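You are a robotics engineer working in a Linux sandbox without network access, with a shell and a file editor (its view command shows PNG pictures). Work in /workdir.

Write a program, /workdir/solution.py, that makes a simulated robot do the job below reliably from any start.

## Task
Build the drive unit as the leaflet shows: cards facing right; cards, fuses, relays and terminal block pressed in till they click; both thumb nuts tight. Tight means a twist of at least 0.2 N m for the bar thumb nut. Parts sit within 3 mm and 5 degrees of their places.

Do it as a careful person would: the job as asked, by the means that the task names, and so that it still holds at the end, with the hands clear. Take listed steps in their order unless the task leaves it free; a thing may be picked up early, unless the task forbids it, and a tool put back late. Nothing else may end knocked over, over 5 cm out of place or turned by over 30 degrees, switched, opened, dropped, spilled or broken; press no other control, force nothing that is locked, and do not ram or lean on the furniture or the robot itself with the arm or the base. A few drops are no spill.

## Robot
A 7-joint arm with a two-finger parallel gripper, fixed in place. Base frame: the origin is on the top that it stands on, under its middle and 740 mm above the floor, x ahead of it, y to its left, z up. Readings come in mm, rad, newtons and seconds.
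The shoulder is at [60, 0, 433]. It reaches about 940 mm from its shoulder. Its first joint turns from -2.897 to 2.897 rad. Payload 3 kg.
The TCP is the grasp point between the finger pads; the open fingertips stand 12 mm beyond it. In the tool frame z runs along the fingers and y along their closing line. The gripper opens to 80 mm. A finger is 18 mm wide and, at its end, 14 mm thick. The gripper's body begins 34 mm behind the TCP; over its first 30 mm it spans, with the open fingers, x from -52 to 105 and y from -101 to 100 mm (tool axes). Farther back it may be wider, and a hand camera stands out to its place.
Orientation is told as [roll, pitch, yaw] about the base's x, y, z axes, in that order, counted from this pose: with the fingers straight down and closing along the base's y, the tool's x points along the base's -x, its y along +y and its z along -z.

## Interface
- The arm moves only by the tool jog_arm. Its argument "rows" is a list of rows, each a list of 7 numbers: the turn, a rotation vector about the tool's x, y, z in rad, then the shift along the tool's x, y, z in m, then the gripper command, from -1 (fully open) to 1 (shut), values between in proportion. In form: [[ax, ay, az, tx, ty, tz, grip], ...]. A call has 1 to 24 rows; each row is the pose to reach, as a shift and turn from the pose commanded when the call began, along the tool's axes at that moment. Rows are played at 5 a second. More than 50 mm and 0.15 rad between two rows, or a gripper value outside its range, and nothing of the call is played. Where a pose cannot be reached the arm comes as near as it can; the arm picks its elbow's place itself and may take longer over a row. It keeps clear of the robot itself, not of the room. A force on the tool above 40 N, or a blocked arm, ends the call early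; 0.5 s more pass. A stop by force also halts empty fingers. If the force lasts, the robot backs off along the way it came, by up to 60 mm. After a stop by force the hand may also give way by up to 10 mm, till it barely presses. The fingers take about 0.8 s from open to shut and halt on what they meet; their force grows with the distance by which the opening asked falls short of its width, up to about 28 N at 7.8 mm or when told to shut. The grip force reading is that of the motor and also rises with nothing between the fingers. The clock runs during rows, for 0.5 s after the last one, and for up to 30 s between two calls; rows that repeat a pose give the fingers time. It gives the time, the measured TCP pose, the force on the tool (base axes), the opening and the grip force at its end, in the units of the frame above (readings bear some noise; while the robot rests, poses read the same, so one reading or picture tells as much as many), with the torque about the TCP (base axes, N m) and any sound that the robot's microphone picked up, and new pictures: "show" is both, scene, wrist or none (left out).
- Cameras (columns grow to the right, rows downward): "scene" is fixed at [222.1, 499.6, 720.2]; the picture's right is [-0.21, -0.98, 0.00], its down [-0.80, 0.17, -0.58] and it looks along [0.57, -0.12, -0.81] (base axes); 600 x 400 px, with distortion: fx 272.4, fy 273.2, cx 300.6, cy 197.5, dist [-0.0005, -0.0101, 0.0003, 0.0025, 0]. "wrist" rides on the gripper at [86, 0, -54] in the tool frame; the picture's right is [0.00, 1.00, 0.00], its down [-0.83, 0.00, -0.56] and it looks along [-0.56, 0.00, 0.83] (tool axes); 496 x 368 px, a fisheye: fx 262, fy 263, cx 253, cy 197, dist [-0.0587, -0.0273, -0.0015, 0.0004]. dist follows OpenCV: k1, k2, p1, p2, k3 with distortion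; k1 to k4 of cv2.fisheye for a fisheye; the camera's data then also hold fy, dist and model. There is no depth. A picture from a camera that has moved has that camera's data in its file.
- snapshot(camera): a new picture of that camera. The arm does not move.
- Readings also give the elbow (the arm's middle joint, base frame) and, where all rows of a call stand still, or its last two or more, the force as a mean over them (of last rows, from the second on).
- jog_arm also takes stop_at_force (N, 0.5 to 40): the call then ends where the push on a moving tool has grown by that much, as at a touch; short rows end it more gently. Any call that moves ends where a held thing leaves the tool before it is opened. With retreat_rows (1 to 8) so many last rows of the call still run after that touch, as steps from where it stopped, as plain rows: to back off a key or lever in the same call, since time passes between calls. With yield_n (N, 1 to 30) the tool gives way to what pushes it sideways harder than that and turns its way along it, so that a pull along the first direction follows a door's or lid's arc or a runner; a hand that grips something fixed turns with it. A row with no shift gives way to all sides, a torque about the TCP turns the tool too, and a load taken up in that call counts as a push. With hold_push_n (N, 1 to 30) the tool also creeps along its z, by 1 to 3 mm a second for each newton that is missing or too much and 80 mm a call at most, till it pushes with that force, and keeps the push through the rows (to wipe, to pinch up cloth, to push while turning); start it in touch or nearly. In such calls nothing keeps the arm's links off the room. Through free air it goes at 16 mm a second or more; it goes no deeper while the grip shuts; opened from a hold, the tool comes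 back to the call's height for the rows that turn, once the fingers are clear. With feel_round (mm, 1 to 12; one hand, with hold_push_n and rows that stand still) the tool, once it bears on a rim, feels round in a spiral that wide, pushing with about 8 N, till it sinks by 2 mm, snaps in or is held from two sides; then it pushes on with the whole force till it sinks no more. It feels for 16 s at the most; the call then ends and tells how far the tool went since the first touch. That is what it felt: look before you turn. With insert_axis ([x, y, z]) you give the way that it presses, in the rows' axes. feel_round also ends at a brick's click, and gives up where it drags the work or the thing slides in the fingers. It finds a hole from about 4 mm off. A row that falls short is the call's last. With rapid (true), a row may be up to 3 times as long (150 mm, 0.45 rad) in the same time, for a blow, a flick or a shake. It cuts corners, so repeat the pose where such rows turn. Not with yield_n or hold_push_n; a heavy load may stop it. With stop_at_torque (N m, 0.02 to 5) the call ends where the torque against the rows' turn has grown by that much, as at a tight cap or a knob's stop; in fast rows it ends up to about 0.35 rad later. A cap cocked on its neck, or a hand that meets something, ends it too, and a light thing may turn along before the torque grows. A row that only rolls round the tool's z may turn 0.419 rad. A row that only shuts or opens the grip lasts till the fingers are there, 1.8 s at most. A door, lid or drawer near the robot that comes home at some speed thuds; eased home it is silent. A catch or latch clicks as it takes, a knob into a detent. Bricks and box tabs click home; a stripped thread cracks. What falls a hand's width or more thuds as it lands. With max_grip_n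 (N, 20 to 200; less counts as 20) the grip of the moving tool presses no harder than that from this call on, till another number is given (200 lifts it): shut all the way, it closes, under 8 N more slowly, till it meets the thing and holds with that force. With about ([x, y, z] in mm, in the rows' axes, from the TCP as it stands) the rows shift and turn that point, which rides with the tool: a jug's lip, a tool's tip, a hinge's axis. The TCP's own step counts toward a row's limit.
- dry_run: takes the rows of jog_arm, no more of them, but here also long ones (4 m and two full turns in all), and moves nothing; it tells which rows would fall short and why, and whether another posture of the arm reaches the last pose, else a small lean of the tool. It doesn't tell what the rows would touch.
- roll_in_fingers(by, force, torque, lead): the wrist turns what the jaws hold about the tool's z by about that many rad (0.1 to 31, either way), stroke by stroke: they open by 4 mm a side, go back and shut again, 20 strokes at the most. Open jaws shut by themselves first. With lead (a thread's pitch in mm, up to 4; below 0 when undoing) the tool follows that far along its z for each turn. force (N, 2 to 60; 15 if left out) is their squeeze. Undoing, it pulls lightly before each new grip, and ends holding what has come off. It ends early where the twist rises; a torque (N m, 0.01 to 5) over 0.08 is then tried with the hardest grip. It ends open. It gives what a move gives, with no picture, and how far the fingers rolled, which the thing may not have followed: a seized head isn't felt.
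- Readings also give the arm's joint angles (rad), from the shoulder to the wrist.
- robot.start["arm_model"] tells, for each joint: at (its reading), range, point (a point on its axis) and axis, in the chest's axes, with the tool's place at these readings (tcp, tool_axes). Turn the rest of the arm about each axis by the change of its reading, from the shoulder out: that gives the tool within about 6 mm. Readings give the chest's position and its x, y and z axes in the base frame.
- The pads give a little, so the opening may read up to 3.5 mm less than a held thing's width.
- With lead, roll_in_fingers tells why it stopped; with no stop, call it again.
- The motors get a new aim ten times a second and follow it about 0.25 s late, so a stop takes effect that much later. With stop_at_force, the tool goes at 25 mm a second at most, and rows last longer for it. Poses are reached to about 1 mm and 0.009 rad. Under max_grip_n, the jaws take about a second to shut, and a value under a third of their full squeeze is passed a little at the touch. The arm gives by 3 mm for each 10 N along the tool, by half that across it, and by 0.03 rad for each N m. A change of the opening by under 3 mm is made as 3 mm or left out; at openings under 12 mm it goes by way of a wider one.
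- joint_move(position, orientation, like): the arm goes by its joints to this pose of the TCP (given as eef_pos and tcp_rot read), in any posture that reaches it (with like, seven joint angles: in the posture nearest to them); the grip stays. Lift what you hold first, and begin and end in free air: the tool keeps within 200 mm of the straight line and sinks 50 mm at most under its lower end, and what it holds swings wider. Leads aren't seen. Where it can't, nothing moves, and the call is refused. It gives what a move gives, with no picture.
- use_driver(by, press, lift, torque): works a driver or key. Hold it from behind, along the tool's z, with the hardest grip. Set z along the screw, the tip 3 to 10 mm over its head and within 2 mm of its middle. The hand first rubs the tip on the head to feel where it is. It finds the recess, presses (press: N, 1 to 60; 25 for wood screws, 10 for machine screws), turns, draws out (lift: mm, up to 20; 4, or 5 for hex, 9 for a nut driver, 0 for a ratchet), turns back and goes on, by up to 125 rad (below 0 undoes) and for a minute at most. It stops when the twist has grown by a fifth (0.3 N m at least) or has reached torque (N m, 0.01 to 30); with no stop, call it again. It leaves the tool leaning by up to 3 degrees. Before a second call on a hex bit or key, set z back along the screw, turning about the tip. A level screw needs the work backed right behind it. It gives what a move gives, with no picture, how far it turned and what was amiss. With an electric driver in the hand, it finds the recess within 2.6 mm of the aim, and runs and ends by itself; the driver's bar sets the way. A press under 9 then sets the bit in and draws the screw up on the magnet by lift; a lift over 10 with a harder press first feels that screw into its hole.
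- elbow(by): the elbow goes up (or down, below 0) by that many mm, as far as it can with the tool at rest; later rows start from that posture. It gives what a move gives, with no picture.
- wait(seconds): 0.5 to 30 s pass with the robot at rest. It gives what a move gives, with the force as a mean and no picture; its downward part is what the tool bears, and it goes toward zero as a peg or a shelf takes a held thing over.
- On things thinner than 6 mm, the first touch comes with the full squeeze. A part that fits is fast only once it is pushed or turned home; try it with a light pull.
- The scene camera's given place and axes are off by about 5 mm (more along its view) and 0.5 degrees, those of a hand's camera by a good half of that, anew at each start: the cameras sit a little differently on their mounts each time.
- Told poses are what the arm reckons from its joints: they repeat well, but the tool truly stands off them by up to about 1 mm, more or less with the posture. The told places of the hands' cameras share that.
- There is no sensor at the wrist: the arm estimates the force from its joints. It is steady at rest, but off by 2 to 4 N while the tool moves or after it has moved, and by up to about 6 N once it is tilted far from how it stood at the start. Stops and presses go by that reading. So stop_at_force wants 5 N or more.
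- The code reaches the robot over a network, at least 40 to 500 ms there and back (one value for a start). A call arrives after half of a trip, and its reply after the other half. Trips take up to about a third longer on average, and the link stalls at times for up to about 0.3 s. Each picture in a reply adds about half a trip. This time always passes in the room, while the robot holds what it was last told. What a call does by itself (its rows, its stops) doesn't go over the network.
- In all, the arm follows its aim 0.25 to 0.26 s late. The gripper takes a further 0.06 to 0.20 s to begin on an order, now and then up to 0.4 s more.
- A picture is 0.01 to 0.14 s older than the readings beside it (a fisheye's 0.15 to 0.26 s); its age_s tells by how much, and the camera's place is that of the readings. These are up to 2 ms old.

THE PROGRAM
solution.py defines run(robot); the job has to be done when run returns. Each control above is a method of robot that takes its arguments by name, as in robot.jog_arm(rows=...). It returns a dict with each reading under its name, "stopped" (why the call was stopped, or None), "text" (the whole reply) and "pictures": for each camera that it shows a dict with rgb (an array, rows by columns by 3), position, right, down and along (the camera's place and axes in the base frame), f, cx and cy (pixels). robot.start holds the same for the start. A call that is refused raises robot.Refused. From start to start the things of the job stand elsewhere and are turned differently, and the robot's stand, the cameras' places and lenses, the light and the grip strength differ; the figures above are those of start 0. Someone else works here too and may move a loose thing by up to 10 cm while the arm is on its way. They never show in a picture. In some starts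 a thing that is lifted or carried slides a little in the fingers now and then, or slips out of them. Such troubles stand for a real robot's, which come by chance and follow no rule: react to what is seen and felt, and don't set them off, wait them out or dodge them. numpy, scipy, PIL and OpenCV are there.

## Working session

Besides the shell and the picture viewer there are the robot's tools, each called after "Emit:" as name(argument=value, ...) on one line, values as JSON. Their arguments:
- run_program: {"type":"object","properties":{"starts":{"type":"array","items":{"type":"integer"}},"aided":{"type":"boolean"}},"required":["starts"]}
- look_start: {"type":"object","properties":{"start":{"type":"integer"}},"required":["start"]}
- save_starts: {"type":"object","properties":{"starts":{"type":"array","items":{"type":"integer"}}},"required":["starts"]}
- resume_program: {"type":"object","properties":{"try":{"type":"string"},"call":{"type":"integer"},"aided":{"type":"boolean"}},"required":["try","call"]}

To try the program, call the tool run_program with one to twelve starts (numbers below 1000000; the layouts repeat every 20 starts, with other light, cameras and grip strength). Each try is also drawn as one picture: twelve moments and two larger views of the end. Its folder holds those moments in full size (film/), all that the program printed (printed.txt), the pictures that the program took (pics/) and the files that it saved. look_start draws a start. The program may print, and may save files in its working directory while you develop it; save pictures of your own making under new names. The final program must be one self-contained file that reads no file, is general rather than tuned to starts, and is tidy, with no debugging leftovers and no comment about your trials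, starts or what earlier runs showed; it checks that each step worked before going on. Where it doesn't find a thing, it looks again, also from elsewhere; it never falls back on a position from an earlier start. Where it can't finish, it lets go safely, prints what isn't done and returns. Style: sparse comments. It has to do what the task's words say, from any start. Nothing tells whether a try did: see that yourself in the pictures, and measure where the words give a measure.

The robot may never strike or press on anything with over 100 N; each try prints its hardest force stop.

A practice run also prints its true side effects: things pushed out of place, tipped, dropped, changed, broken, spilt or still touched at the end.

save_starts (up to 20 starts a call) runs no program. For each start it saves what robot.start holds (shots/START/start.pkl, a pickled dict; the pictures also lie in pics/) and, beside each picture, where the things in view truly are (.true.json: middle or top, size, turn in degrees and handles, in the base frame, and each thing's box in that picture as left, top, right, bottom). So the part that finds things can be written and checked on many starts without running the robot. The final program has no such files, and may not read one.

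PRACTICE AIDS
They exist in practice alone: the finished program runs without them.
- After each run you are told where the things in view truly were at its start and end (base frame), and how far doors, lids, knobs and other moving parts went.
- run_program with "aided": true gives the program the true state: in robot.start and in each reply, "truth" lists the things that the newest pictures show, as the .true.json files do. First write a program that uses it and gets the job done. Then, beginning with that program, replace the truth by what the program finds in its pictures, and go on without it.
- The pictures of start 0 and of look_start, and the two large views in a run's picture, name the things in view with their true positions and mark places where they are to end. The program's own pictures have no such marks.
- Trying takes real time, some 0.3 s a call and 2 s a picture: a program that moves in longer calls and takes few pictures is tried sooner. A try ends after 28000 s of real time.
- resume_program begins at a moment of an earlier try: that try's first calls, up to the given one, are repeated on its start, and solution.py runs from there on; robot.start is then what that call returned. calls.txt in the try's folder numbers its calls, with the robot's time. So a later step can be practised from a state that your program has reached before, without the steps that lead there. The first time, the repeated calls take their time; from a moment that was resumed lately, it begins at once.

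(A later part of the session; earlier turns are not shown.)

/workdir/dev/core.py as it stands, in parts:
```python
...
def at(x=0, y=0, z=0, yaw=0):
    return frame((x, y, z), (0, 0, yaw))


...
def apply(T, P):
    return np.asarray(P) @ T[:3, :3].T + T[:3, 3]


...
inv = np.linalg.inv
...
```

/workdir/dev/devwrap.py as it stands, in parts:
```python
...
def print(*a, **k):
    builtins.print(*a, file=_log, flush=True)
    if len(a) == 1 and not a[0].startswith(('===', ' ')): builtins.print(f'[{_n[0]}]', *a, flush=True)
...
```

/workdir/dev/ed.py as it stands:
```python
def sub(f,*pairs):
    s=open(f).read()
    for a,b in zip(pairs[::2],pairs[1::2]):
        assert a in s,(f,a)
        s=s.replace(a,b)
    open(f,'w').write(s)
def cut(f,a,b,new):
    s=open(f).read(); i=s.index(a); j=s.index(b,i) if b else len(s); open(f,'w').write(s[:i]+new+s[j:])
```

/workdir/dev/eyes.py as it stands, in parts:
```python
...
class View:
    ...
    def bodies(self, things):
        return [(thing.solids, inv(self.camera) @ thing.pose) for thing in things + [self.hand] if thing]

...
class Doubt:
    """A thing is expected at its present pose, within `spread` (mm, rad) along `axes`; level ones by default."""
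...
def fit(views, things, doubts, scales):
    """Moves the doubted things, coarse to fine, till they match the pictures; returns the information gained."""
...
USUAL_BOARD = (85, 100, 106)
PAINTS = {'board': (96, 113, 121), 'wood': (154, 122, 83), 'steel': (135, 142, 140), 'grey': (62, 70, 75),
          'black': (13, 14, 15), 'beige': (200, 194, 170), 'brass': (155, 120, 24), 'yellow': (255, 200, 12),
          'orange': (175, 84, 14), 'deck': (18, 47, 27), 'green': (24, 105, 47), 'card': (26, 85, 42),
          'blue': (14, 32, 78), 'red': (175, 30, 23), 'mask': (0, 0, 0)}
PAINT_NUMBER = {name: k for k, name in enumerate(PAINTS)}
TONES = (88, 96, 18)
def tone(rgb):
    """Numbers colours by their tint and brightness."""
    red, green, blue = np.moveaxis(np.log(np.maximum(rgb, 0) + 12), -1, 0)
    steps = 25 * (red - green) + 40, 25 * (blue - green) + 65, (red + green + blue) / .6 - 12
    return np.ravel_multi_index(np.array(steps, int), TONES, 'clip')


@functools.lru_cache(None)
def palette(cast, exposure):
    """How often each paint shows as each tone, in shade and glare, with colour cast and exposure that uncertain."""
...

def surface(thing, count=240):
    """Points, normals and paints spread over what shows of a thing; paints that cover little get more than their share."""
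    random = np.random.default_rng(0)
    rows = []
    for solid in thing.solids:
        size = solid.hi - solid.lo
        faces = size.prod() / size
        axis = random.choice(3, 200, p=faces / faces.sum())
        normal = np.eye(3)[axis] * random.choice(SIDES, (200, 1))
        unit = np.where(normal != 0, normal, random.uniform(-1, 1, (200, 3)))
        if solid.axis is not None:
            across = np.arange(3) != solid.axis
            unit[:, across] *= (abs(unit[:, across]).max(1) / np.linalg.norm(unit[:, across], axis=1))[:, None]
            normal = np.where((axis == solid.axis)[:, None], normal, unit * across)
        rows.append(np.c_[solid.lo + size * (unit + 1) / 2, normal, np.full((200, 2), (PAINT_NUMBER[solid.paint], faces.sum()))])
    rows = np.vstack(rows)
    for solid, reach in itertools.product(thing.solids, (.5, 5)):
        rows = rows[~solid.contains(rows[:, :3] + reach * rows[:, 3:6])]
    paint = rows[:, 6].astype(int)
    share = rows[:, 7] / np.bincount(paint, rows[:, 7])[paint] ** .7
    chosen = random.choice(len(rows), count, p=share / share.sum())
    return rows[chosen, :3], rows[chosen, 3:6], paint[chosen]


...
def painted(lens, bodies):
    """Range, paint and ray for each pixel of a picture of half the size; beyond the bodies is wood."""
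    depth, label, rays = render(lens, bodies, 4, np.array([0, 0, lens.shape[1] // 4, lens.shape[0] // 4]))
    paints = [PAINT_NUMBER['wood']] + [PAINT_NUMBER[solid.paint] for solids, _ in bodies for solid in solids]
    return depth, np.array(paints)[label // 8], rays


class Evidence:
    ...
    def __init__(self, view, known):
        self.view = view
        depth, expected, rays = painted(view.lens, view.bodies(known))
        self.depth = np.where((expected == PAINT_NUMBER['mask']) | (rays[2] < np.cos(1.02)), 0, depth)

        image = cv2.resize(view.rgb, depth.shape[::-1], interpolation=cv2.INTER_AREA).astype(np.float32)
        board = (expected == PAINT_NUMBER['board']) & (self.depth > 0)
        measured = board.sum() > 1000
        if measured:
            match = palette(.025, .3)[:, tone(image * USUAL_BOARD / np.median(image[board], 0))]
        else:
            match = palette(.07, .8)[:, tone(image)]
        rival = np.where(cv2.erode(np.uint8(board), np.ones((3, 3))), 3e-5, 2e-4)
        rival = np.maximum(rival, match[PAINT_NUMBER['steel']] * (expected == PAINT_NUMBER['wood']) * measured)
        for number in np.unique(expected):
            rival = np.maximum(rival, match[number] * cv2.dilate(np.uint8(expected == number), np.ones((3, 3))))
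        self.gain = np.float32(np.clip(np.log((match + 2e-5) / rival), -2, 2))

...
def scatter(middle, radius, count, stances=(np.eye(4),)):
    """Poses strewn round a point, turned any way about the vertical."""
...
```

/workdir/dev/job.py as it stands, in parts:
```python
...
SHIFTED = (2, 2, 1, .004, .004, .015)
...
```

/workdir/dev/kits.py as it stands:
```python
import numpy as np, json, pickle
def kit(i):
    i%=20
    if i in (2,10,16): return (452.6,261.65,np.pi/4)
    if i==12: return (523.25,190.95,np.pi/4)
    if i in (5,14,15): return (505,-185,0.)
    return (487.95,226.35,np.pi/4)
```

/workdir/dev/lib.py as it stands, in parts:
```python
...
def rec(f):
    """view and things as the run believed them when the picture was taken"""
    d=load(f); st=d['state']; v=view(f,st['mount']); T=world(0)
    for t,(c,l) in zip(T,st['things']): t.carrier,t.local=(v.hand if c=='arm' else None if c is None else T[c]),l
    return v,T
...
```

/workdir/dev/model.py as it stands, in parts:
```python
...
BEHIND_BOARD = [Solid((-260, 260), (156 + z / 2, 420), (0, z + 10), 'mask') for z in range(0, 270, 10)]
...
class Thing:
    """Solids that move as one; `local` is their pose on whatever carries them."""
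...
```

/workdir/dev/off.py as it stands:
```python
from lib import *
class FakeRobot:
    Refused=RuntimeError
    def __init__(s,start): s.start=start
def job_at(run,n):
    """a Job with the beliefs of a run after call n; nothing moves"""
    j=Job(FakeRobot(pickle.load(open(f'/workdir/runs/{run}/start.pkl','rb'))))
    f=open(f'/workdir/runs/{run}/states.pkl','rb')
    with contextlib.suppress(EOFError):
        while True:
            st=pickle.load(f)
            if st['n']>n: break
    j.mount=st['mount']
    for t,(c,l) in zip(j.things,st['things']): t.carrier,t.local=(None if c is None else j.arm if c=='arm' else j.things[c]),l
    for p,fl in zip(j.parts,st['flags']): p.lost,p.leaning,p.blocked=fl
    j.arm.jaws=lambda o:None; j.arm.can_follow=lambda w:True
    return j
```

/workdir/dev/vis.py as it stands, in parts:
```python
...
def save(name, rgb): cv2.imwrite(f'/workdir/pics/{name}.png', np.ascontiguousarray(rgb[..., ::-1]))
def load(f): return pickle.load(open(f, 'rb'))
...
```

View /workdir/pics/q8.png

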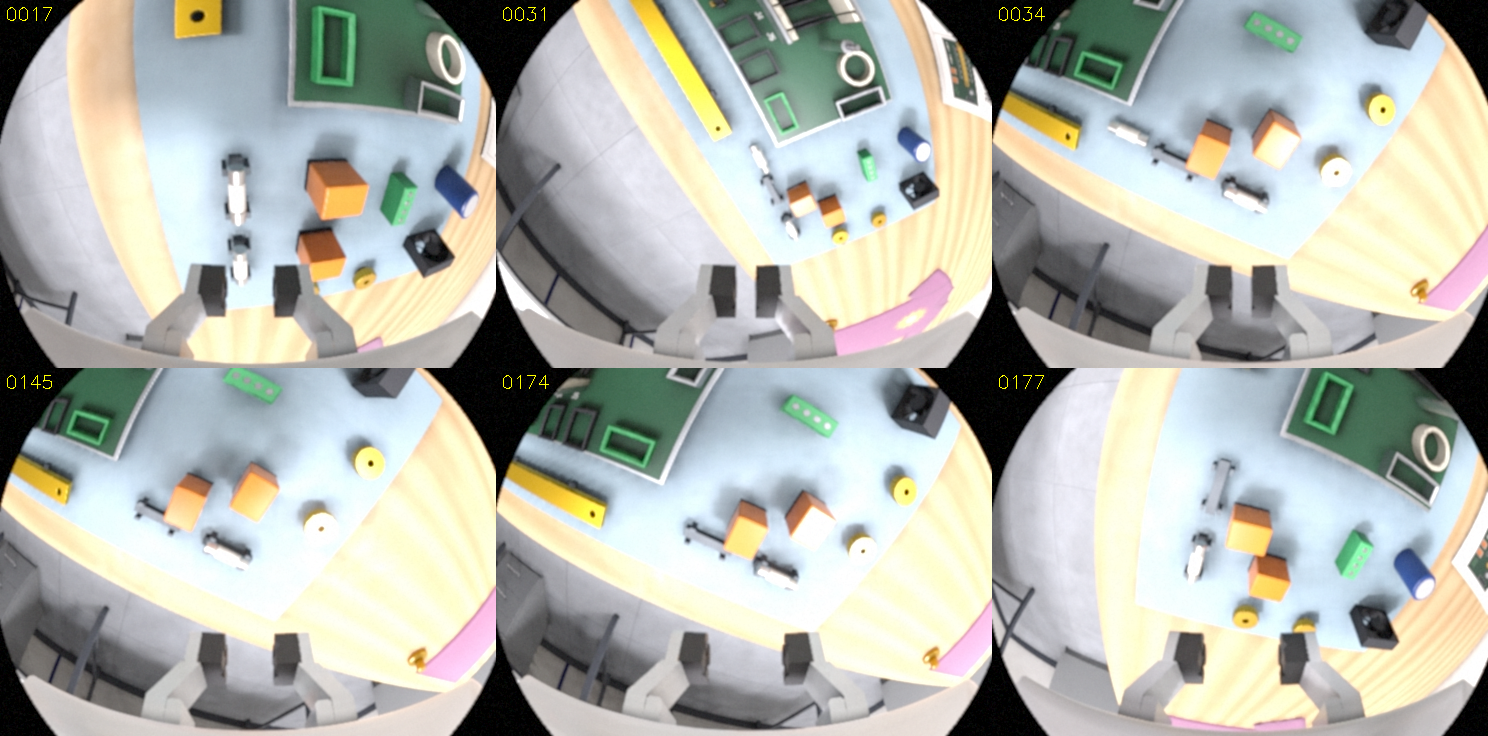

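```bash
cd /workdir/dev; export OMP_NUM_THREADS=1 OPENBLAS_NUM_THREADS=1; grep -n -A8 "^136 " ../runs/026_start65/log.txt | cut -c1-160; cat b7.py; cat cases2.py; cat b9.py; python3 - <<'E'
from lib import *
import glob
t=time.time(); palette(.025,.31); print('palette',time.time()-t)
R=[]
for r in sorted(glob.glob('../runs/02[0-46]*')):
    fs=sorted(glob.glob(r+'/v*.pkl'))
    if len(fs)<12: continue
    m=[]
    for f in fs[7:60:6]:
        v,T=rec(f); d,p,_=painted(v.lens,v.bodies(T)); im=cv2.resize(v.rgb,d.shape[::-1],interpolation=cv2.INTER_AREA); b=p==PAINT_NUMBER['board']
        if b.sum()>1000: m.append(np.median(im[b],0))
    m=np.array(m); R.append((m[:,1].mean(),f"{r.split('start')[1]}:{m[:,1].min():.0f}-{m[:,1].max():.0f}"))
print(' '.join(s for _,s in sorted(R)))
E
```

```text
256:136 381s pick.go 15 tcp [ 262.6 -108.8   93.4] F [ 0.5  0.6 -0.2] w 19.8 q [-0.5  1.1  0.2  1.2  0.1  0.7 -0.5] 
257-137 382s look.look 1 tcp [ 262.5 -108.9   93.6] F [0.6 0.6 0. ] w 19.8 
258-   fit fuse [-0.1 -0.7 -0.  -0.  -0.  -4. ] 0.2s
259-   fit fuse [  0.2  -0.3   0.    0.   -0.4 -15.3] kit board [ 0.5 -0.7 -1.8  1.4 -3.9  1.9] chassis [-0.7  0.1  0.1 -0.  -0.2 -0.2] 4.4s
260-   like fuse [28]
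261-   colour -0.16
262-fuse: it is not where it was
263-138 385s install.recover 1 tcp [ 262.5 -108.9   93.6] F [ 0.5  0.6 -0.1] w 19.8 
264-   truth [('brake relay', [723.0, -262.0, 26.0], 3.0, 0)]
"""confirm statistics: present parts at pick looks; absent parts in later looks"""
from lib import *
import glob
from multiprocessing import Pool
def stat(v,T,p):
    doubts=[Doubt(p,p.spread),Doubt(T[0],SHIFTED),Doubt(T[1],SHIFTED)]; O=[t for t in T if t is not p]
    fit([v],T,doubts[:1],(4,)); fit([v],T,doubts,(2,1))
    return support(v,O,p)[0],np.linalg.norm(doubts[0].shift[:3]),Evidence(v,O).likeness(p)
def one(f):
    v,T=rec(f); out=[]; tcp=v.hand.pose[:3,3]
    p=min([p for p in T[2:] if p.carrier is T[0]],key=lambda p:np.linalg.norm((p.centre-tcp)[:2])); out.append((p.name,1,f,*stat(v,T,p)))
    v,T=rec(f); gone=[p for p in T[2:] if p.carrier is T[1] and np.linalg.norm((apply(T[0].pose@p.home,p.middle)-tcp)[:2])<75]
    if gone and tcp[2]>70:
        p=gone[-1]; p.carrier,p.local=T[0],p.home; out.append((p.name,0,f,*stat(v,T,p)))
    return out
fs=[f for f in sorted(glob.glob('../runs/022*/v*.pkl')+glob.glob('../runs/020_start[89]/v*.pkl')) if load(f)['who'][-2]=='pick']
with Pool(2) as P: R=sum(P.map(one,fs),[])
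pickle.dump(R,open('b7.pkl','wb'))
for name in dict.fromkeys(r[0] for r in R):
    for pos in (1,0):
        x=np.array([r[3:] for r in R if r[0]==name and r[1]==pos])
        if len(x): print(name,pos,len(x),'outline',np.percentile(x[:,0],(0,5,50,100)),'shift',np.percentile(x[:,1],(50,95,100)),'like',np.percentile(x[:,2],(0,5,50,100)))
"""all make_out calls of the runs: last two views, part, truth"""
from lib import *
import glob,re,sys
C=[]
for f in sorted(sum((glob.glob(f'/workdir/runs/{p}*/log.txt') for p in sys.argv[1:]),[])):
    R=f[:-8]; looks=[]; k=None; rough=None; seen=[]
    for l in open(f):
        if l.startswith('=== part'): k=int(l.split()[2])
        if 'look.look' in l: looks.append(int(l.split()[0]))
        if l.startswith('   hunt '): rough=np.array(l[l.index('[')+1:l.index(']')].split(),float)
        if l.startswith('   hunted') or l.startswith('   made'):
            fs=[f'{R}/v{n:04d}.pkl' for n in looks[-2:]]; d=load(fs[1]); v,T=rec(fs[1])
            lost=[i for i,fl in enumerate(d['state']['flags']) if fl[0]]; kk=k if k in lost else lost[0]; p=T[2+kk]
            c=apply(T[0].pose@moved(rough),p.middle)
            word={'fuse':'fuse','relay':'relay','terminal block':'terminal','capacitor':'capac','fan':'fan','processor card':'processor','axis card':'axis','clamp bar':'clamp','thumb nut':'nut'}[p.name]
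            tr=[t for g in fs for t in load(g)['r'].get('truth',[]) if word in t['name'] and np.linalg.norm((t['centre']-c)[:2])<40]
            tr=min(tr,key=lambda t:np.linalg.norm(t['centre']-c)) if tr else None
            key=(kk,tuple((c[:2]/15).round()))
            if seen.count(key)<3: C.append((fs,kk,c,tr,lost)); seen.append(key)
pickle.dump(C,open('cases2.pkl','wb')); print(len(C))
for i,(fs,k,c,tr,lost) in enumerate(C): print(i,fs[1][14:-4],k,c.round(),tr and (tr['centre'],tr['tilt']),end=' ; ' if i%2==0 else '\n')
"""make_out benchmark: stores all trials"""
from off import *
import sys,io
from multiprocessing import Pool
C=pickle.load(open('cases2.pkl','rb'))
def one(i):
    fs,k,c,tr,lost=C[i]; run=fs[1].split('/')[-2]; n=int(fs[1][-8:-4]); j=job_at(run,n); p=j.parts[k]
    ev=[]
    for f in fs:
        v,T=rec(f); O=T[:2]+[t for m,t in enumerate(T[2:]) if m not in lost]
        fit([v],O,[Doubt(T[0],SHIFTED),Doubt(T[1],SHIFTED)],(2,)); ev.append(Evidence(v,O+[Thing('l',BEHIND_BOARD,T[0],at())]))
    j.board.local,j.chassis.local=T[0].local,T[1].local; p.lost=True; p.hand_to(j.board); t=time.time()
    buf=io.StringIO()
    with contextlib.redirect_stdout(buf): ok=j.make_out(p,c,ev,Relief(j.board,j.things))
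    tilt=np.degrees(np.arccos(p.pose[2,2]))
    return f"{i} {run[4:]} {p.name[:5]} {ok} c {p.centre.round(1)} tilt {tilt:.0f} az {np.degrees(np.arctan2(*p.local[1::-1,2])):.0f} true {tr and (tr['centre'],tr['tilt'])} {time.time()-t:.0f}s"+(buf.getvalue().replace('\n',' ')[9:-45] if V else '')
V='v' in sys.argv; I=[int(x) for x in sys.argv[1:] if x!='v'] or range(len(C))
with Pool(2) as P:
    for l in P.imap(one,I): print(l)
palette 0.1280214786529541
23:68-107 25:71-107 28:64-115 22:56-127 101:54-131 32:69-115 110:71-114 27:74-121 60:80-108 104:72-132 12:74-121 18:69-119 74:74-120 9:76-122 34:73-124 67:81-119 19:76-141 62:86-128 103:77-143 109:77-137 21:84-147 42:84-134 13:76-145 106:92-152 40:86-134 3:102-136 8:87-167 45:110-135 0:104-181 5:95-160 2:128-163 65:166-243
```

```bash
cd /workdir/dev; export OMP_NUM_THREADS=1 OPENBLAS_NUM_THREADS=1; cat > q46.py <<'E'
"""dataset of pixel colours by paint, with the board's median"""
from lib import *
import glob
from multiprocessing import Pool
def one(f):
    v,T=rec(f); fit([v],T,[Doubt(T[0],SHIFTED),Doubt(T[1],SHIFTED)],(2,))
    d,p,rays=painted(v.lens,v.bodies(T+[Thing('l',BEHIND_BOARD,T[0],at())])); im=cv2.resize(v.rgb,d.shape[::-1],interpolation=cv2.INTER_AREA); ok=rays[2]>np.cos(1.02); b=(p==PAINT_NUMBER['board'])&ok
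    if b.sum()<1000: return []
    m=np.median(im[b],0); out=[]; rng=np.random.default_rng(0)
    W=apply(inv(T[0].pose)@v.camera,np.moveaxis(rays,0,-1)*(v.camera[2,3]/-(np.tensordot(v.camera[2,:3],rays,1)))[...,None])
    for k in range(14):
        mask=(p==k)&ok
        if k==1: mask&=(W[...,1]>-185)&(W[...,1]<150)&(abs(W[...,0])<420)
        x=im[cv2.erode(np.uint8(mask),np.ones((3,3)))>0]
        if len(x): x=x[rng.choice(len(x),min(len(x),60),replace=False)]; out.append(np.c_[x,np.tile(m,(len(x),1)),np.full((len(x),2),(k,int(f.split('start')[1].split('/')[0])))])
    return out
fs=[]
for r in sorted(glob.glob('../runs/02[0-46]*')):
    F=[f for f in sorted(glob.glob(r+'/v*.pkl')) if load(f)['who'][-2] in('pick','calibrate')]
    if '021' in r or '023' in r or '026' in r: F=F[:6]
    fs+=F[::3] if len(F)>6 else F
fs+=[f'../runs/026_start65/v{n:04d}.pkl' for n in (112,114,226,228,255,257)]
with Pool(2) as P: R=np.vstack(sum(P.map(one,fs),[]))
np.save('colours.npy',R); print(len(fs),R.shape)
E
time python3 q46.py; cat > q47.py <<'E'
from lib import *
import matplotlib; matplotlib.use('Agg'); import matplotlib.pyplot as plt
R=np.load('colours.npy'); fig,A=plt.subplots(3,5,figsize=(15,9))
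for k,a in zip(range(14),A.ravel()):
    x=R[R[:,6]==k]; x=x[np.random.default_rng(0).permutation(len(x))]; y=x[x[:,7]==65]; x=np.vstack([x[:2500],y[:300]]); n=x[:,:3]*USUAL_BOARD/x[:,3:6]
    L=np.log(n+12); a.scatter(L[:,0]-L[:,2],L.mean(1),c=np.where((x[:,7]==65)[:,None],(1,0,1),x[:,:3]/255),s=3); a.set_title(list(PAINTS)[k]); a.set_facecolor('#446')
plt.tight_layout(); plt.savefig('/workdir/pics/q8.png',dpi=90)
E
python3 q47.py
```

```text
355 (196964, 8)
real	2m4.187s
user	3m27.083s
sys	0m6.167s
Traceback (most recent call last):
  File "/workdir/dev/q47.py", line 2, in <module>
    import matplotlib; matplotlib.use('Agg'); import matplotlib.pyplot as plt
    ^^^^^^^^^^^^^^^^^
ModuleNotFoundError: No module named 'matplotlib'
```

```bash
cd /workdir/dev; export OMP_NUM_THREADS=1 OPENBLAS_NUM_THREADS=1; cat > q47.py <<'E'
from lib import *
R=np.load('colours.npy'); tiles=[]
for k in range(14):
    x=R[R[:,6]==k]; x=x[np.random.default_rng(0).permutation(len(x))]; y=x[x[:,7]==65]; x=np.vstack([x[:4000],y[:300]]); n=x[:,:3]*USUAL_BOARD/x[:,3:6]
    L=np.log(n+12); im=np.full((300,300,3),(60,60,90),np.uint8); u=(150+(L[:,0]-L[:,2])*60).astype(int).clip(0,299); v=(299-(L.mean(1)-2.5)*90).astype(int).clip(0,299)
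    im[v,u]=np.where((x[:,7]==65)[:,None],(255,0,255),np.clip(n*1.3+30,0,255)); im[:,150]//=2; im[:,0]=0; im[0]=0; cv2.putText(im,list(PAINTS)[k],(5,20),0,.6,(255,255,255),1); tiles.append(im)
    if k in (1,2,5,6,7,8): print(list(PAINTS)[k],'65 raw',np.percentile(y[:,:3],(20,50,80),axis=0).round().tolist(),'others norm',np.percentile(n[:4000],(20,50,80),axis=0).round().tolist())
tiles.append(0*im); save('q8',np.vstack([np.hstack(tiles[i:i+5]) for i in (0,5,10)]))
for s in np.unique(R[:,7]): x=R[R[:,7]==s]; print(int(s),x[:,:3].max(0).astype(int).tolist(),end='; ')
E
python3 q47.py
```

```text
wood 65 raw [[247.0, 198.0, 148.0], [254.0, 236.0, 179.0], [255.0, 255.0, 205.0]] others norm [[119.0, 96.0, 64.0], [140.0, 113.0, 80.0], [164.0, 134.0, 96.0]]
steel 65 raw [[55.0, 66.0, 62.0], [96.0, 103.0, 107.0], [170.0, 170.0, 175.0]] others norm [[26.0, 32.0, 27.0], [47.0, 54.0, 54.0], [103.0, 105.0, 104.0]]
beige 65 raw [[126.0, 120.0, 106.0], [184.0, 173.0, 158.0], [249.0, 238.0, 212.0]] others norm [[55.0, 53.0, 44.0], [91.0, 88.0, 76.0], [164.0, 160.0, 145.0]]
brass 65 raw [[123.0, 106.0, 33.0], [194.0, 148.0, 50.0], [249.0, 190.0, 72.0]] others norm [[52.0, 43.0, 7.0], [77.0, 60.0, 16.0], [126.0, 96.0, 29.0]]
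yellow 65 raw [[198.0, 148.0, 20.0], [234.0, 178.0, 26.0], [255.0, 254.0, 104.0]] others norm [[104.0, 78.0, 6.0], [155.0, 123.0, 17.0], [221.0, 180.0, 43.0]]
orange 65 raw [[125.0, 65.0, 31.0], [183.0, 148.0, 64.0], [248.0, 213.0, 232.0]] others norm [[62.0, 28.0, 7.0], [90.0, 44.0, 13.0], [157.0, 91.0, 29.0]]
0 [255, 255, 255]; 2 [255, 255, 255]; 3 [255, 250, 224]; 5 [255, 255, 255]; 8 [255, 255, 255]; 9 [255, 255, 239]; 12 [252, 240, 237]; 13 [255, 255, 249]; 18 [255, 255, 255]; 19 [255, 255, 228]; 21 [255, 255, 250]; 22 [255, 255, 246]; 23 [220, 215, 212]; 25 [202, 209, 203]; 27 [255, 231, 220]; 28 [245, 226, 230]; 32 [243, 243, 213]; 34 [255, 255, 235]; 40 [255, 252, 240]; 42 [255, 253, 245]; 45 [255, 255, 255]; 60 [255, 226, 217]; 62 [255, 246, 224]; 65 [255, 255, 255]; 67 [255, 255, 235]; 74 [255, 255, 255]; 101 [255, 255, 252]; 103 [255, 255, 241]; 104 [255, 240, 236]; 106 [255, 255, 255]; 109 [255, 255, 243]; 110 [235, 235, 244]; 
```

View /workdir/pics/q8.png

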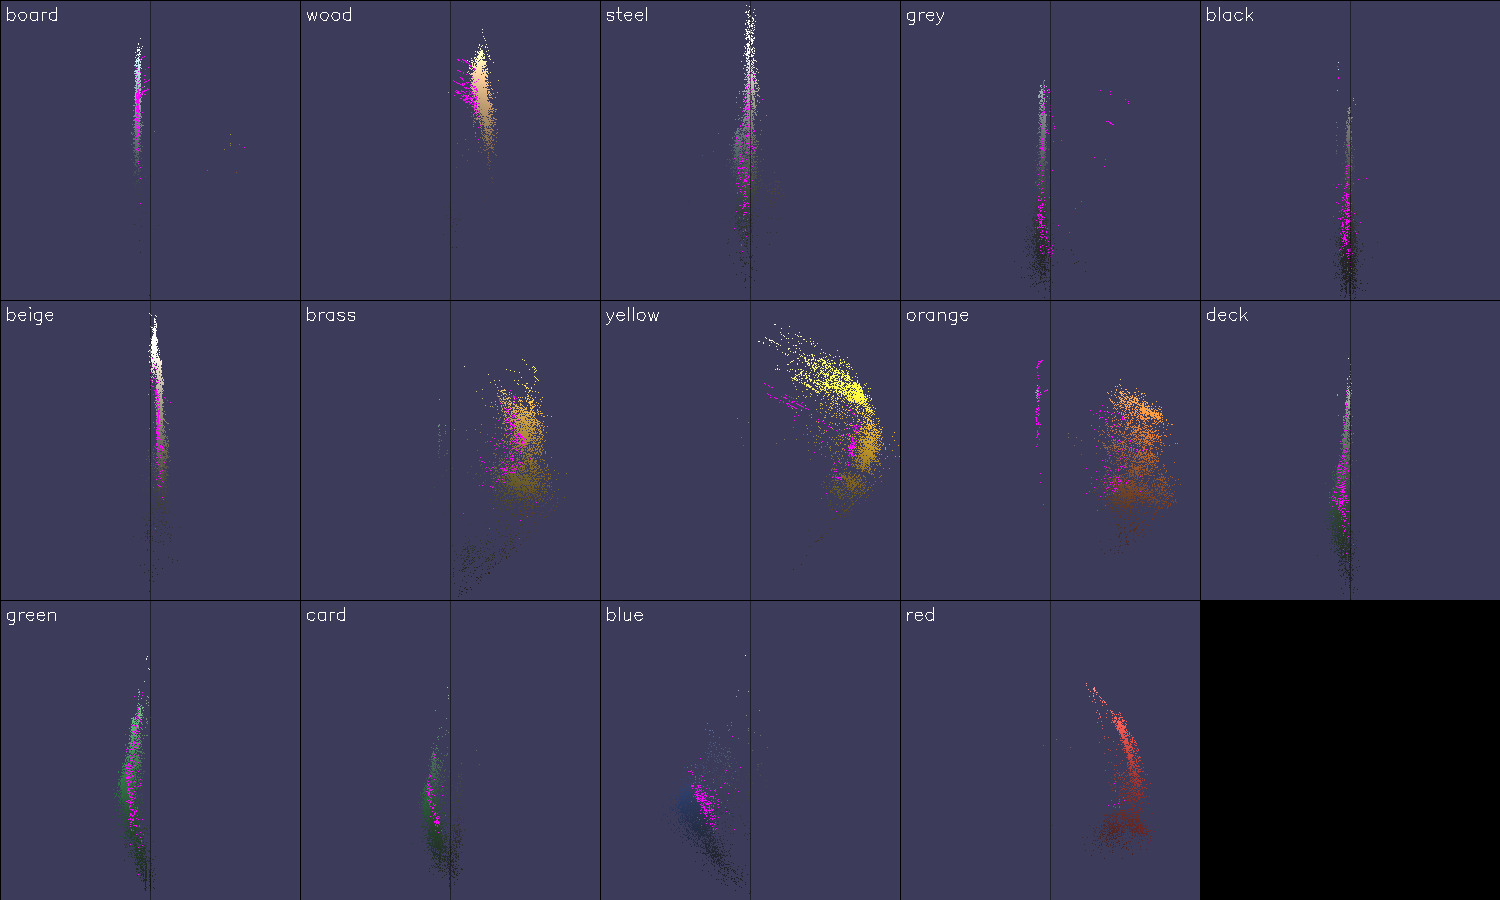

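```bash
cd /workdir/dev; export OMP_NUM_THREADS=1 OPENBLAS_NUM_THREADS=1; cat > q48.py <<'E'
from lib import *
import sys
from scipy.optimize import minimize
from multiprocessing import Pool
R=np.load('colours.npy'); random=np.random.default_rng(0); normal,lit=random.normal(size=(30000,9)),random.random((30000,1))
edges=(0,85,110,140,170,205,260); G=np.digitize(R[:,4],edges)-1
CE=[255*np.array(USUAL_BOARD)/np.median(R[G==g,3:6],0) for g in range(6)]
TN=tone(R[:,:3]*USUAL_BOARD/R[:,3:6])
def table(rgb,shade,gloss,gs,expo,cast,sat,ceil):
    light=np.exp(expo*normal[:,:1])*lit**shade*((np.abs(rgb)/255)**2.2+np.exp(gloss+gs*normal[:,1:2]))
    seen=255*light**(1/2.2); seen+=sat*normal[:,8:]*(seen-seen.mean(1,keepdims=True))
    seen=np.minimum(seen*(1+cast*normal[:,2:5]),ceil)+1.5*normal[:,5:8]
    return ndimage.gaussian_filter(np.float32(np.bincount(tone(seen),minlength=np.prod(TONES)).reshape(TONES)/len(seen)),(.7,.7,1)).ravel()
def ll(k,*a,clip=True):
    out=np.zeros(len(R)); m=R[:,6]==k
    for g in range(6): s=m&(G==g); out[s]=np.log(table(*a,CE[g] if clip else 255)[TN[s]]+2e-5)
    return out[m&(R[:,7]!=65)].mean(),out[m&(R[:,7]==65)].mean()
def base(k):
    name=list(PAINTS)[k]; return (np.array(PAINTS[name],float),*((.35,-8) if k<2 else (1.6,-5.8)),2,.3,.025)
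def opt(k):
    b=base(k); f=lambda x:(b[0]*np.exp(x[:3]*.15),b[1]*np.exp(x[3]*.4),b[2]+x[4],2,.3,.025,SAT)
    r=minimize(lambda x:-np.dot(ll(k,*f(x)),(.88,.12)),np.zeros(5),method='Nelder-Mead',options=dict(maxfev=110,initial_simplex=np.vstack([np.zeros(5),np.eye(5)])))
    return f"{list(PAINTS)[k]:7} old {np.round(ll(k,*b,0,clip=False),2)} clip {np.round(ll(k,*b,0),2)} sat {np.round(ll(k,*b,SAT),2)} opt {np.round(ll(k,*f(r.x)),2)} {f(r.x)[0].round()} {np.round(f(r.x)[1:3],2)}"
SAT=.1
with Pool(2) as P:
    for l in P.imap(opt,range(14)): print(l)
E
time python3 q48.py
```

```text
board   old [-3.96 -4.32] clip [-3.96 -4.17] sat [-4.01 -4.21] opt [-4.  -4.2] [ 96. 113. 121.] [ 0.3  -9.67]
wood    old [-4.75 -8.85] clip [-4.75 -5.9 ] sat [-4.68 -5.74] opt [-4.58 -5.22] [156. 125.  87.] [ 0.15 -8.19]
steel   old [-7.08 -6.44] clip [-7.08 -6.38] sat [-7.08 -6.38] opt [-6.87 -6.15] [101. 129. 122.] [ 2.61 -1.18]
grey    old [-5.82 -6.23] clip [-5.82 -6.2 ] sat [-5.82 -6.21] opt [-5.76 -6.26] [65. 73. 78.] [ 1.99 -6.9 ]
black   old [-5.87 -5.55] clip [-5.87 -5.55] sat [-5.87 -5.55] opt [-5.85 -5.39] [14. 15. 16.] [ 1.02 -6.22]
beige   old [-5.48 -5.34] clip [-5.46 -5.06] sat [-5.46 -5.07] opt [-5.45 -5.07] [200. 194. 169.] [ 1.7 -5.5]
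brass   old [-7.41 -7.59] clip [-7.4  -7.51] sat [-7.42 -7.33] opt [-7.32 -7.09] [154. 120.  32.] [ 1.25 -8.62]
yellow  old [-7.56 -8.33] clip [-7.45 -7.22] sat [-7.55 -7.27] opt [-7.38 -7.13] [244. 189.  24.] [ 1.02 -6.89]
orange  old [-7.54 -9.42] clip [-7.52 -8.9 ] sat [-7.52 -8.84] opt [-7.26 -8.85] [171.  83.  23.] [ 1.13 -7.96]
deck    old [-6.48 -6.37] clip [-6.48 -6.36] sat [-6.49 -6.36] opt [-6.41 -6.05] [20. 46. 28.] [ 0.95 -5.79]
green   old [-7.04 -6.96] clip [-7.04 -6.95] sat [-7.06 -6.87] opt [-6.88 -6.8 ] [21. 82. 37.] [ 1.12 -8.  ]
card    old [-7.82 -6.29] clip [-7.82 -6.29] sat [-7.69 -6.42] opt [-7.13 -6.2 ] [11. 46. 22.] [ 1.19 -7.75]
blue    old [-6.85 -6.66] clip [-6.85 -6.66] sat [-6.88 -6.58] opt [-6.5  -5.82] [12. 23. 51.] [ 0.56 -8.44]
red     old [-7.18 -7.07] clip [-7.18 -6.89] sat [-7.18 -6.78] opt [-7.06 -6.26] [140.  29.  25.] [ 1.18 -8.79]
real	0m30.034s
user	0m58.592s
sys	0m0.157s
```

```bash
cd /workdir/dev; export OMP_NUM_THREADS=1 OPENBLAS_NUM_THREADS=1; sed -i "s#^fs=.*#fs=[f for f in sorted(glob.glob('../runs/022_start2[1358]/v*.pkl')+glob.glob('../runs/020_start[08]/v*.pkl')+glob.glob('../runs/024_start10[16]/v*.pkl')) if load(f)['who'][-2]=='pick']+[f'../runs/026_start65/v{n:04d}.pkl' for n in (17,19,137,226,228,255,257)]#" b7.py; cat >> b7.py <<'E'
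print([(r[0][:4],r[2][-8:-4],np.round(r[3:],2).tolist()) for r in R if 'start65' in r[2] and r[1]])
E
time python3 b7.py; python3 - <<'E'
from ed import *
cut('eyes.py','@functools.lru_cache(None)\ndef palette','def surface','''def palette(cast, exposure, white):
    """How often each paint shows as each tone, in shade and glare, with colour cast and exposure that uncertain."""
    random = np.random.default_rng(0)
    normal, lit = random.normal(size=(40000, 9)), random.random((40000, 1))
    table = []
    for name, rgb in PAINTS.items():
        shade, gloss = (.3, -8) if name in ('board', 'wood') else (1.4, -6)
        light = np.exp(exposure * normal[:, :1]) * lit ** shade * ((np.array(rgb) / 255) ** 2.2 + np.exp(gloss + 2 * normal[:, 1:2]))
        seen = 255 * light ** (1 / 2.2)
        seen += .1 * normal[:, 2:3] * (seen - seen.mean(1, keepdims=True))
        seen = np.minimum(seen * (1 + cast * normal[:, 3:6]), white) + 1.5 * normal[:, 6:]
        counts = np.bincount(tone(seen), minlength=np.prod(TONES)).reshape(TONES)
        table.append(ndimage.gaussian_filter(counts / len(seen), (.7, .7, 1)).ravel())
    return np.float32(table)


''')
sub('eyes.py','''        if measured:
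            match = palette(.025, .3)[:, tone(image * USUAL_BOARD / np.median(image[board], 0))]
        else:
            match = palette(.07, .8)[:, tone(image)]
''','''        if measured:
            scale = USUAL_BOARD / np.median(image[board], 0)
            match = palette(.025, .3, 255 * scale)[:, tone(image * scale)]
        else:
            match = palette(.07, .8, 255)[:, tone(image)]
''',"'wood': (154, 122, 83)","'wood': (156, 125, 87)","'brass': (155, 120, 24), 'yellow': (255, 200, 12)","'brass': (155, 120, 30), 'yellow': (248, 192, 22)","'orange': (175, 84, 14)","'orange': (173, 84, 21)","'card': (26, 85, 42)","'card': (22, 74, 36)","'blue': (14, 32, 78), 'red': (175, 30, 23)","'blue': (14, 29, 68), 'red': (160, 30, 24)")
E
time python3 b7.py
```

```text
fuse 1 35 outline [0.05 0.11 0.26 0.5 ] shift [0.26 0.53 0.66] like [-0.16  0.6   1.12  1.51]
fuse 0 18 outline [-1.1  -0.92 -0.1   0.06] shift [1.99 5.62 6.15] like [-1.98 -1.96 -1.7  -1.47]
relay 1 35 outline [0.29 0.69 0.73 0.81] shift [0.46 1.08 7.57] like [-1.16  1.19  1.85  1.91]
relay 0 24 outline [0.01 0.01 0.11 0.32] shift [4.88 7.88 8.97] like [-2. -2. -2. -2.]
terminal block 1 18 outline [0.66 0.67 0.72 0.75] shift [0.19 0.48 0.57] like [1.38 1.56 1.7  1.8 ]
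terminal block 0 17 outline [0.01 0.02 0.04 0.19] shift [1.36 4.14 5.19] like [-2.   -2.   -2.   -1.99]
capacitor 1 16 outline [0.62 0.62 0.69 0.71] shift [0.44 0.63 0.68] like [1.43 1.45 1.67 1.76]
capacitor 0 21 outline [-0.12 -0.03  0.03  0.21] shift [4.27 8.33 9.57] like [-2.   -2.   -2.   -1.93]
fan 1 16 outline [0.76 0.77 0.8  0.83] shift [0.54 0.91 0.94] like [1.61 1.69 1.82 1.92]
processor card 1 16 outline [0.64 0.67 0.72 0.76] shift [0.76 1.24 1.25] like [0.93 0.96 1.16 1.36]
processor card 0 16 outline [-0.57 -0.52  0.09  0.24] shift [1.56 2.42 2.54] like [-2.   -2.   -2.   -1.89]
axis card 1 80 outline [0.55 0.6  0.67 0.76] shift [0.4  0.92 1.25] like [0.92 1.14 1.48 1.75]
axis card 0 48 outline [-0.28 -0.19  0.04  0.21] shift [2.57 4.67 6.14] like [-2.   -2.   -1.9  -1.74]
clamp bar 1 16 outline [0.63 0.65 0.7  0.75] shift [0.39 1.15 1.73] like [0.26 0.35 1.31 1.79]
thumb nut 1 64 outline [0.58 0.6  0.68 0.78] shift [0.47 2.39 6.49] like [0.03 0.87 1.64 1.76]
thumb nut 0 8 outline [0.   0.01 0.01 0.03] shift [1.1  1.93 1.97] like [-2. -2. -2. -2.]
[('fuse', '0017', [0.14, 0.26, 1.16]), ('fuse', '0019', [0.34, 0.26, 1.22]), ('fuse', '0137', [0.28, 0.34, -0.16]), ('rela', '0226', [0.76, 0.15, 0.4]), ('rela', '0228', [0.72, 0.76, 1.65]), ('term', '0255', [0.66, 0.57, 1.38]), ('term', '0257', [0.72, 0.11, 1.62])]
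Still running in the background as job /tmp/bash_jobs.1000/76e29a3fe408 (pid 9270).
real	5m17.614s
user	10m15.029s
sys	0m8.656s
```

```bash
tail -18 /tmp/bash_jobs.1000/76e29a3fe408/stdout; cd /workdir/dev; export OMP_NUM_THREADS=1 OPENBLAS_NUM_THREADS=1; python3 cases2.py 026 | cut -c1-250
```

```text
[('fuse', '0017', [0.14, 0.26, 1.16]), ('fuse', '0019', [0.34, 0.26, 1.22]), ('fuse', '0137', [0.28, 0.34, -0.16]), ('rela', '0226', [0.76, 0.15, 0.4]), ('rela', '0228', [0.72, 0.76, 1.65]), ('term', '0255', [0.66, 0.57, 1.38]), ('term', '0257', [0.72, 0.11, 1.62])]
fuse 1 35 outline [0.05 0.11 0.26 0.5 ] shift [0.26 0.53 0.66] like [0.5  0.66 1.23 1.55]
fuse 0 18 outline [-1.1  -0.92 -0.1   0.06] shift [1.99 5.62 6.15] like [-1.99 -1.96 -1.72 -1.48]
relay 1 35 outline [0.29 0.69 0.73 0.81] shift [0.46 1.08 7.57] like [-1.05  1.72  1.86  1.91]
relay 0 24 outline [0.01 0.01 0.11 0.32] shift [4.88 7.88 8.97] like [-2. -2. -2. -2.]
terminal block 1 18 outline [0.66 0.67 0.72 0.75] shift [0.19 0.48 0.57] like [1.32 1.55 1.71 1.8 ]
terminal block 0 17 outline [0.01 0.02 0.04 0.19] shift [1.36 4.14 5.19] like [-2.   -2.   -2.   -1.99]
capacitor 1 16 outline [0.62 0.62 0.69 0.71] shift [0.44 0.63 0.68] like [1.46 1.49 1.7  1.77]
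capacitor 0 21 outline [-0.12 -0.03  0.03  0.21] shift [4.27 8.33 9.57] like [-2.   -2.   -2.   -1.92]
fan 1 16 outline [0.76 0.77 0.8  0.83] shift [0.54 0.91 0.94] like [1.65 1.71 1.82 1.93]
processor card 1 16 outline [0.64 0.67 0.72 0.76] shift [0.76 1.24 1.25] like [1.05 1.05 1.3  1.52]
processor card 0 16 outline [-0.57 -0.52  0.09  0.24] shift [1.56 2.42 2.54] like [-2.   -2.   -2.   -1.88]
axis card 1 80 outline [0.55 0.6  0.67 0.76] shift [0.4  0.92 1.25] like [0.98 1.18 1.5  1.78]
axis card 0 48 outline [-0.28 -0.19  0.04  0.21] shift [2.57 4.67 6.14] like [-2.   -2.   -1.9  -1.73]
clamp bar 1 16 outline [0.63 0.65 0.7  0.75] shift [0.39 1.15 1.73] like [0.42 0.54 1.11 1.69]
thumb nut 1 64 outline [0.58 0.6  0.68 0.78] shift [0.47 2.39 6.49] like [0.6  1.08 1.65 1.77]
thumb nut 0 8 outline [0.   0.01 0.01 0.03] shift [1.1  1.93 1.97] like [-2. -2. -2. -2.]
[('fuse', '0017', [0.14, 0.26, 1.55]), ('fuse', '0019', [0.34, 0.26, 1.24]), ('fuse', '0137', [0.28, 0.34, 1.23]), ('rela', '0226', [0.76, 0.15, 1.81]), ('rela', '0228', [0.72, 0.76, 1.85]), ('term', '0255', [0.66, 0.57, 1.32]), ('term', '0257', [0.72, 0.11, 1.61])]
132
0 026_start60/v0035 0 [521. 219.  24.] None ; 1 026_start60/v0044 0 [753. 427.  14.] None
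2 026_start60/v0068 0 [513.  68.  12.] None ; 3 026_start60/v0082 0 [723. 380.  12.] None
4 026_start60/v0098 0 [617. 507.  27.] None ; 5 026_start60/v0107 0 [417. 143.  38.] None
6 026_start60/v0132 0 [525. 237.  25.] None ; 7 026_start60/v0153 0 [668. 354.  13.] None
8 026_start60/v0162 0 [ 342. -113.   13.] None ; 9 026_start60/v0221 2 [639. 312.  26.] ([639.0, 309.0, 26.0], 0)
10 026_start60/v0299 4 [627. 394.  21.] ([627.0, 392.0, 20.0], 0) ; 11 026_start60/v0355 5 [562. 405.  23.] ([561.0, 402.0, 23.0], 90)
12 026_start60/v0541 9 [319.   6.  15.] ([345.0, 3.0, 44.0], 3) ; 13 026_start60/v0679 12 [534. 262.  28.] None
14 026_start60/v0710 12 [588. 256.  15.] None ; 15 026_start60/v0733 12 [271. -67.  34.] None
16 026_start60/v0758 0 [520. 257.  24.] None ; 17 026_start60/v0782 0 [ 333. -107.   12.] None
18 026_start60/v0796 0 [494. 157.  27.] ([496.0, 156.0, 28.0], 2) ; 19 026_start60/v0813 0 [500. 215.  25.] None
20 026_start60/v0822 0 [541. 213.  27.] None ; 21 026_start60/v0831 0 [ 343. -118.    4.] None
22 026_start60/v0847 12 [552. 270.  28.] None ; 23 026_start60/v0885 12 [552. 266.  30.] None
24 026_start60/v0964 14 [515. 287.  41.] ([543.0, 282.0, 27.0], 180) ; 25 026_start60/v0975 14 [539. 278.  32.] ([543.0, 282.0, 27.0], 180)
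26 026_start60/v1001 15 [663. 423.  21.] ([665.0, 427.0, 16.0], 0) ; 27 026_start60/v1080 14 [541. 280.  31.] ([543.0, 282.0, 27.0], 180)
28 026_start60/v1091 14 [537. 281.  33.] ([543.0, 282.0, 27.0], 180) ; 29 026_start62/v0034 0 [584. 269.  13.] ([585.0, 268.0, 13.0], 2)
30 026_start62/v0157 3 [581. 374.  19.] ([584.0, 370.0, 26.0], 0) ; 31 026_start62/v0179 3 [518. 284.  31.] ([517.0, 283.0, 36.0], 90)
32 026_start62/v0190 3 [510. 281.  38.] ([517.0, 283.0, 36.0], 90) ; 33 026_start62/v0313 7 [192.  76.  45.] ([194.0, 77.0, 44.0], 3)
34 026_start62/v0370 8 [306. 179.  17.] ([305.0, 176.0, 24.0], 63) ; 35 026_start62/v0381 8 [304. 177.  17.] ([305.0, 176.0, 24.0], 63)
36 026_start62/v0408 9 [336. 138.  17.] ([339.0, 132.0, 25.0], 58) ; 37 026_start62/v0419 9 [340. 137.  17.] ([339.0, 132.0, 25.0], 58)
38 026_start62/v0446 10 [304. 361.   9.] ([308.0, 351.0, 9.0], 90) ; 39 026_start62/v0457 10 [300. 352.   8.] ([308.0, 351.0, 9.0], 90)
40 026_start62/v0484 11 [409.  79.  17.] ([411.0, 78.0, 19.0], 83) ; 41 026_start62/v0495 11 [411.  79.  17.] ([411.0, 78.0, 19.0], 83)
42 026_start62/v0544 3 [521. 282.  29.] ([518.0, 283.0, 36.0], 90) ; 43 026_start62/v0555 3 [519. 284.  31.] ([518.0, 283.0, 36.0], 90)
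44 026_start62/v0567 8 [296. 183.  18.] ([297.0, 180.0, 19.0], 83) ; 45 026_start62/v0591 9 [334. 138.  17.] ([332.0, 136.0, 21.0], 76)
46 026_start62/v0602 9 [332. 138.  17.] ([332.0, 136.0, 21.0], 76) ; 47 026_start62/v0615 10 [300. 345.   9.] ([308.0, 351.0, 9.0], 90)
48 026_start62/v0626 10 [301. 355.   8.] ([308.0, 351.0, 9.0], 90) ; 49 026_start62/v0639 11 [409.  80.  17.] ([411.0, 78.0, 19.0], 83)
50 026_start62/v0711 14 [650. 407.  22.] ([656.0, 411.0, 16.0], 0) ; 51 026_start65/v0037 0 [ 752. -262.   13.] ([770.0, -292.0, 21.0], 0)
52 026_start65/v0046 0 [ 659. -287.   13.] ([658.0, -287.0, 13.0], 5) ; 53 026_start65/v0061 0 [ 754. -356.    6.] None
54 026_start65/v0070 0 [ 847. -356.    6.] None ; 55 026_start65/v0079 0 [ 389. -132.   39.] None
56 026_start65/v0088 0 [ 729. -356.    5.] None ; 57 026_start65/v0099 0 [ 751. -267.   13.] ([770.0, -292.0, 21.0], 0)
58 026_start65/v0108 0 [ 659. -288.   13.] ([658.0, -287.0, 13.0], 5) ; 59 026_start65/v0148 1 [ 866. -276.    5.] None
60 026_start65/v0159 1 [ 861. -273.   12.] None ; 61 026_start65/v0177 2 [ 726. -263.   27.] ([723.0, -262.0, 26.0], 0)
62 026_start65/v0204 2 [ 727. -263.   25.] ([723.0, -262.0, 26.0], 0) ; 63 026_start65/v0278 4 [ 730. -260.   20.] None
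64 026_start65/v0287 4 [ 718. -169.   19.] ([719.0, -168.0, 20.0], 0) ; 65 026_start65/v0375 6 [ 754. -111.   33.] ([755.0, -104.0, 33.0], 0)
66 026_start65/v0429 7 [ 280. -159.   14.] ([301.0, -183.0, 37.0], 90) ; 67 026_start65/v0440 7 [ 285. -160.   13.] ([301.0, -183.0, 37.0], 90)
68 026_start65/v0502 9 [ 399. -224.   54.] None ; 69 026_start65/v0511 9 [ 233. -224.   44.] ([233.0, -233.0, 44.0], 5)
70 026_start65/v0608 11 [ 417. -221.   53.] None ; 71 026_start65/v0627 11 [ 504. -255.   28.] ([498.0, -255.0, 35.0], 80)
72 026_start65/v0638 11 [ 496. -257.   28.] ([498.0, -255.0, 35.0], 80) ; 73 026_start65/v0664 12 [ 417. -221.   57.] None
74 026_start65/v0673 12 [ 297. -245.   57.] ([298.0, -243.0, 44.0], 3) ; 75 026_start65/v0716 1 [ 860. -331.   13.] None
76 026_start65/v0725 1 [ 843. -358.    6.] None ; 77 026_start65/v0735 1 [ 942. -388.   20.] None
78 026_start65/v0744 1 [ 862. -293.    5.] None ; 79 026_start65/v0755 1 [ 861. -274.   13.] None
80 026_start65/v0764 1 [ 865. -312.    4.] None ; 81 026_start65/v0774 1 [ 845. -357.    6.] None
82 026_start65/v0783 1 [ 864. -336.    4.] None ; 83 026_start65/v0792 1 [ 764. -357.    4.] None
84 026_start65/v0801 1 [ 813. -356.    4.] None ; 85 026_start65/v0814 2 [ 727. -265.   26.] ([723.0, -262.0, 26.0], 0)
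86 026_start65/v0825 2 [ 601. -154.   43.] None ; 87 026_start65/v0854 2 [ 495. -174.   44.] None
88 026_start65/v0869 7 [ 323. -148.   45.] ([299.0, -172.0, 19.0], 90) ; 89 026_start65/v0880 7 [ 297. -171.   13.] ([299.0, -172.0, 19.0], 90)
90 026_start65/v0893 11 [ 499. -257.   27.] ([498.0, -255.0, 35.0], 80) ; 91 026_start65/v0904 11 [ 499. -257.   25.] ([498.0, -255.0, 35.0], 80)
92 026_start65/v0925 13 [ 487. -306.   10.] ([505.0, -310.0, 20.0], 0) ; 93 026_start65/v0934 13 [ 516. -305.   19.] ([505.0, -310.0, 20.0], 0)
94 026_start65/v0955 13 [ 513. -311.   20.] ([505.0, -310.0, 20.0], 0) ; 95 026_start65/v0969 13 [ 515. -309.   20.] ([505.0, -310.0, 20.0], 0)
96 026_start65/v1079 15 [ 726. -269.   15.] None ; 97 026_start65/v1093 15 [ 815. -169.   19.] ([816.0, -169.0, 16.0], 0)
98 026_start67/v0035 2 [685. 313.  18.] ([681.0, 310.0, 26.0], 0) ; 99 026_start67/v0061 0 [707. 292.  21.] ([705.0, 292.0, 21.0], 0)
100 026_start67/v0105 0 [468.  40.  12.] ([467.0, 40.0, 13.0], 0) ; 101 026_start67/v0159 1 [606. 204.  14.] ([606.0, 205.0, 13.0], 90)
102 026_start67/v0298 4 [620. 386.  20.] ([621.0, 387.0, 20.0], 0) ; 103 026_start67/v0352 5 [546. 388.  32.] ([547.0, 387.0, 32.0], 0)
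104 026_start67/v0484 8 [233.  88.  59.] ([255.0, 81.0, 44.0], 3) ; 105 026_start67/v0579 10 [261. 151.  44.] None
106 026_start67/v0649 11 [432. 140.  54.] None ; 107 026_start67/v0658 11 [434. 198.  28.] ([434.0, 200.0, 55.0], 1)
108 026_start67/v0690 11 [393. 126.  58.] ([401.0, 103.0, 39.0], 37) ; 109 026_start67/v0738 11 [402. 101.  28.] ([401.0, 103.0, 39.0], 37)
110 026_start67/v0749 11 [406. 103.  28.] ([401.0, 103.0, 39.0], 37) ; 111 026_start67/v0817 14 [511. 291.  42.] None
112 026_start67/v0826 14 [570. 289.  33.] ([571.0, 287.0, 27.0], 0) ; 113 026_start67/v0837 14 [508. 288.  40.] None
114 026_start67/v0854 14 [568. 289.  32.] ([571.0, 287.0, 27.0], 0) ; 115 026_start67/v0890 15 [691. 460.  16.] ([693.0, 457.0, 16.0], 0)
116 026_start67/v0970 14 [447. 234.  89.] None ; 117 026_start67/v0979 14 [568. 290.  32.] ([570.0, 288.0, 27.0], 0)
118 026_start67/v0990 14 [444. 234.  31.] None ; 119 026_start74/v0092 2 [ 622. -281.   26.] ([623.0, -284.0, 26.0], 180)
120 026_start74/v0103 2 [ 624. -282.   26.] ([623.0, -284.0, 26.0], 180) ; 121 026_start74/v0130 3 [ 753. -236.   26.] ([752.0, -237.0, 26.0], 0)
122 026_start74/v0213 5 [645. -58.  14.] ([642.0, -61.0, 23.0], 91) ; 123 026_start74/v0276 5 [ 721. -104.   25.] ([721.0, -105.0, 23.0], 90)
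124 026_start74/v0340 6 [ 719. -116.   16.] ([712.0, -125.0, 33.0], 0) ; 125 026_start74/v0467 9 [ 197. -233.   44.] ([194.0, -244.0, 44.0], 3)
126 026_start74/v0596 12 [ 450. -222.   53.] None ; 127 026_start74/v0605 12 [ 300. -232.   45.] ([298.0, -235.0, 44.0], 3)
128 026_start74/v0652 2 [ 625. -284.   26.] ([624.0, -284.0, 26.0], 180) ; 129 026_start74/v0663 2 [ 624. -284.   25.] ([624.0, -284.0, 26.0], 180)
130 026_start74/v0720 14 [ 760. -222.   21.] ([765.0, -223.0, 16.0], 0) ; 131 026_start74/v0826 15 [ 742. -162.   22.] ([742.0, -167.0, 16.0], 0)
```

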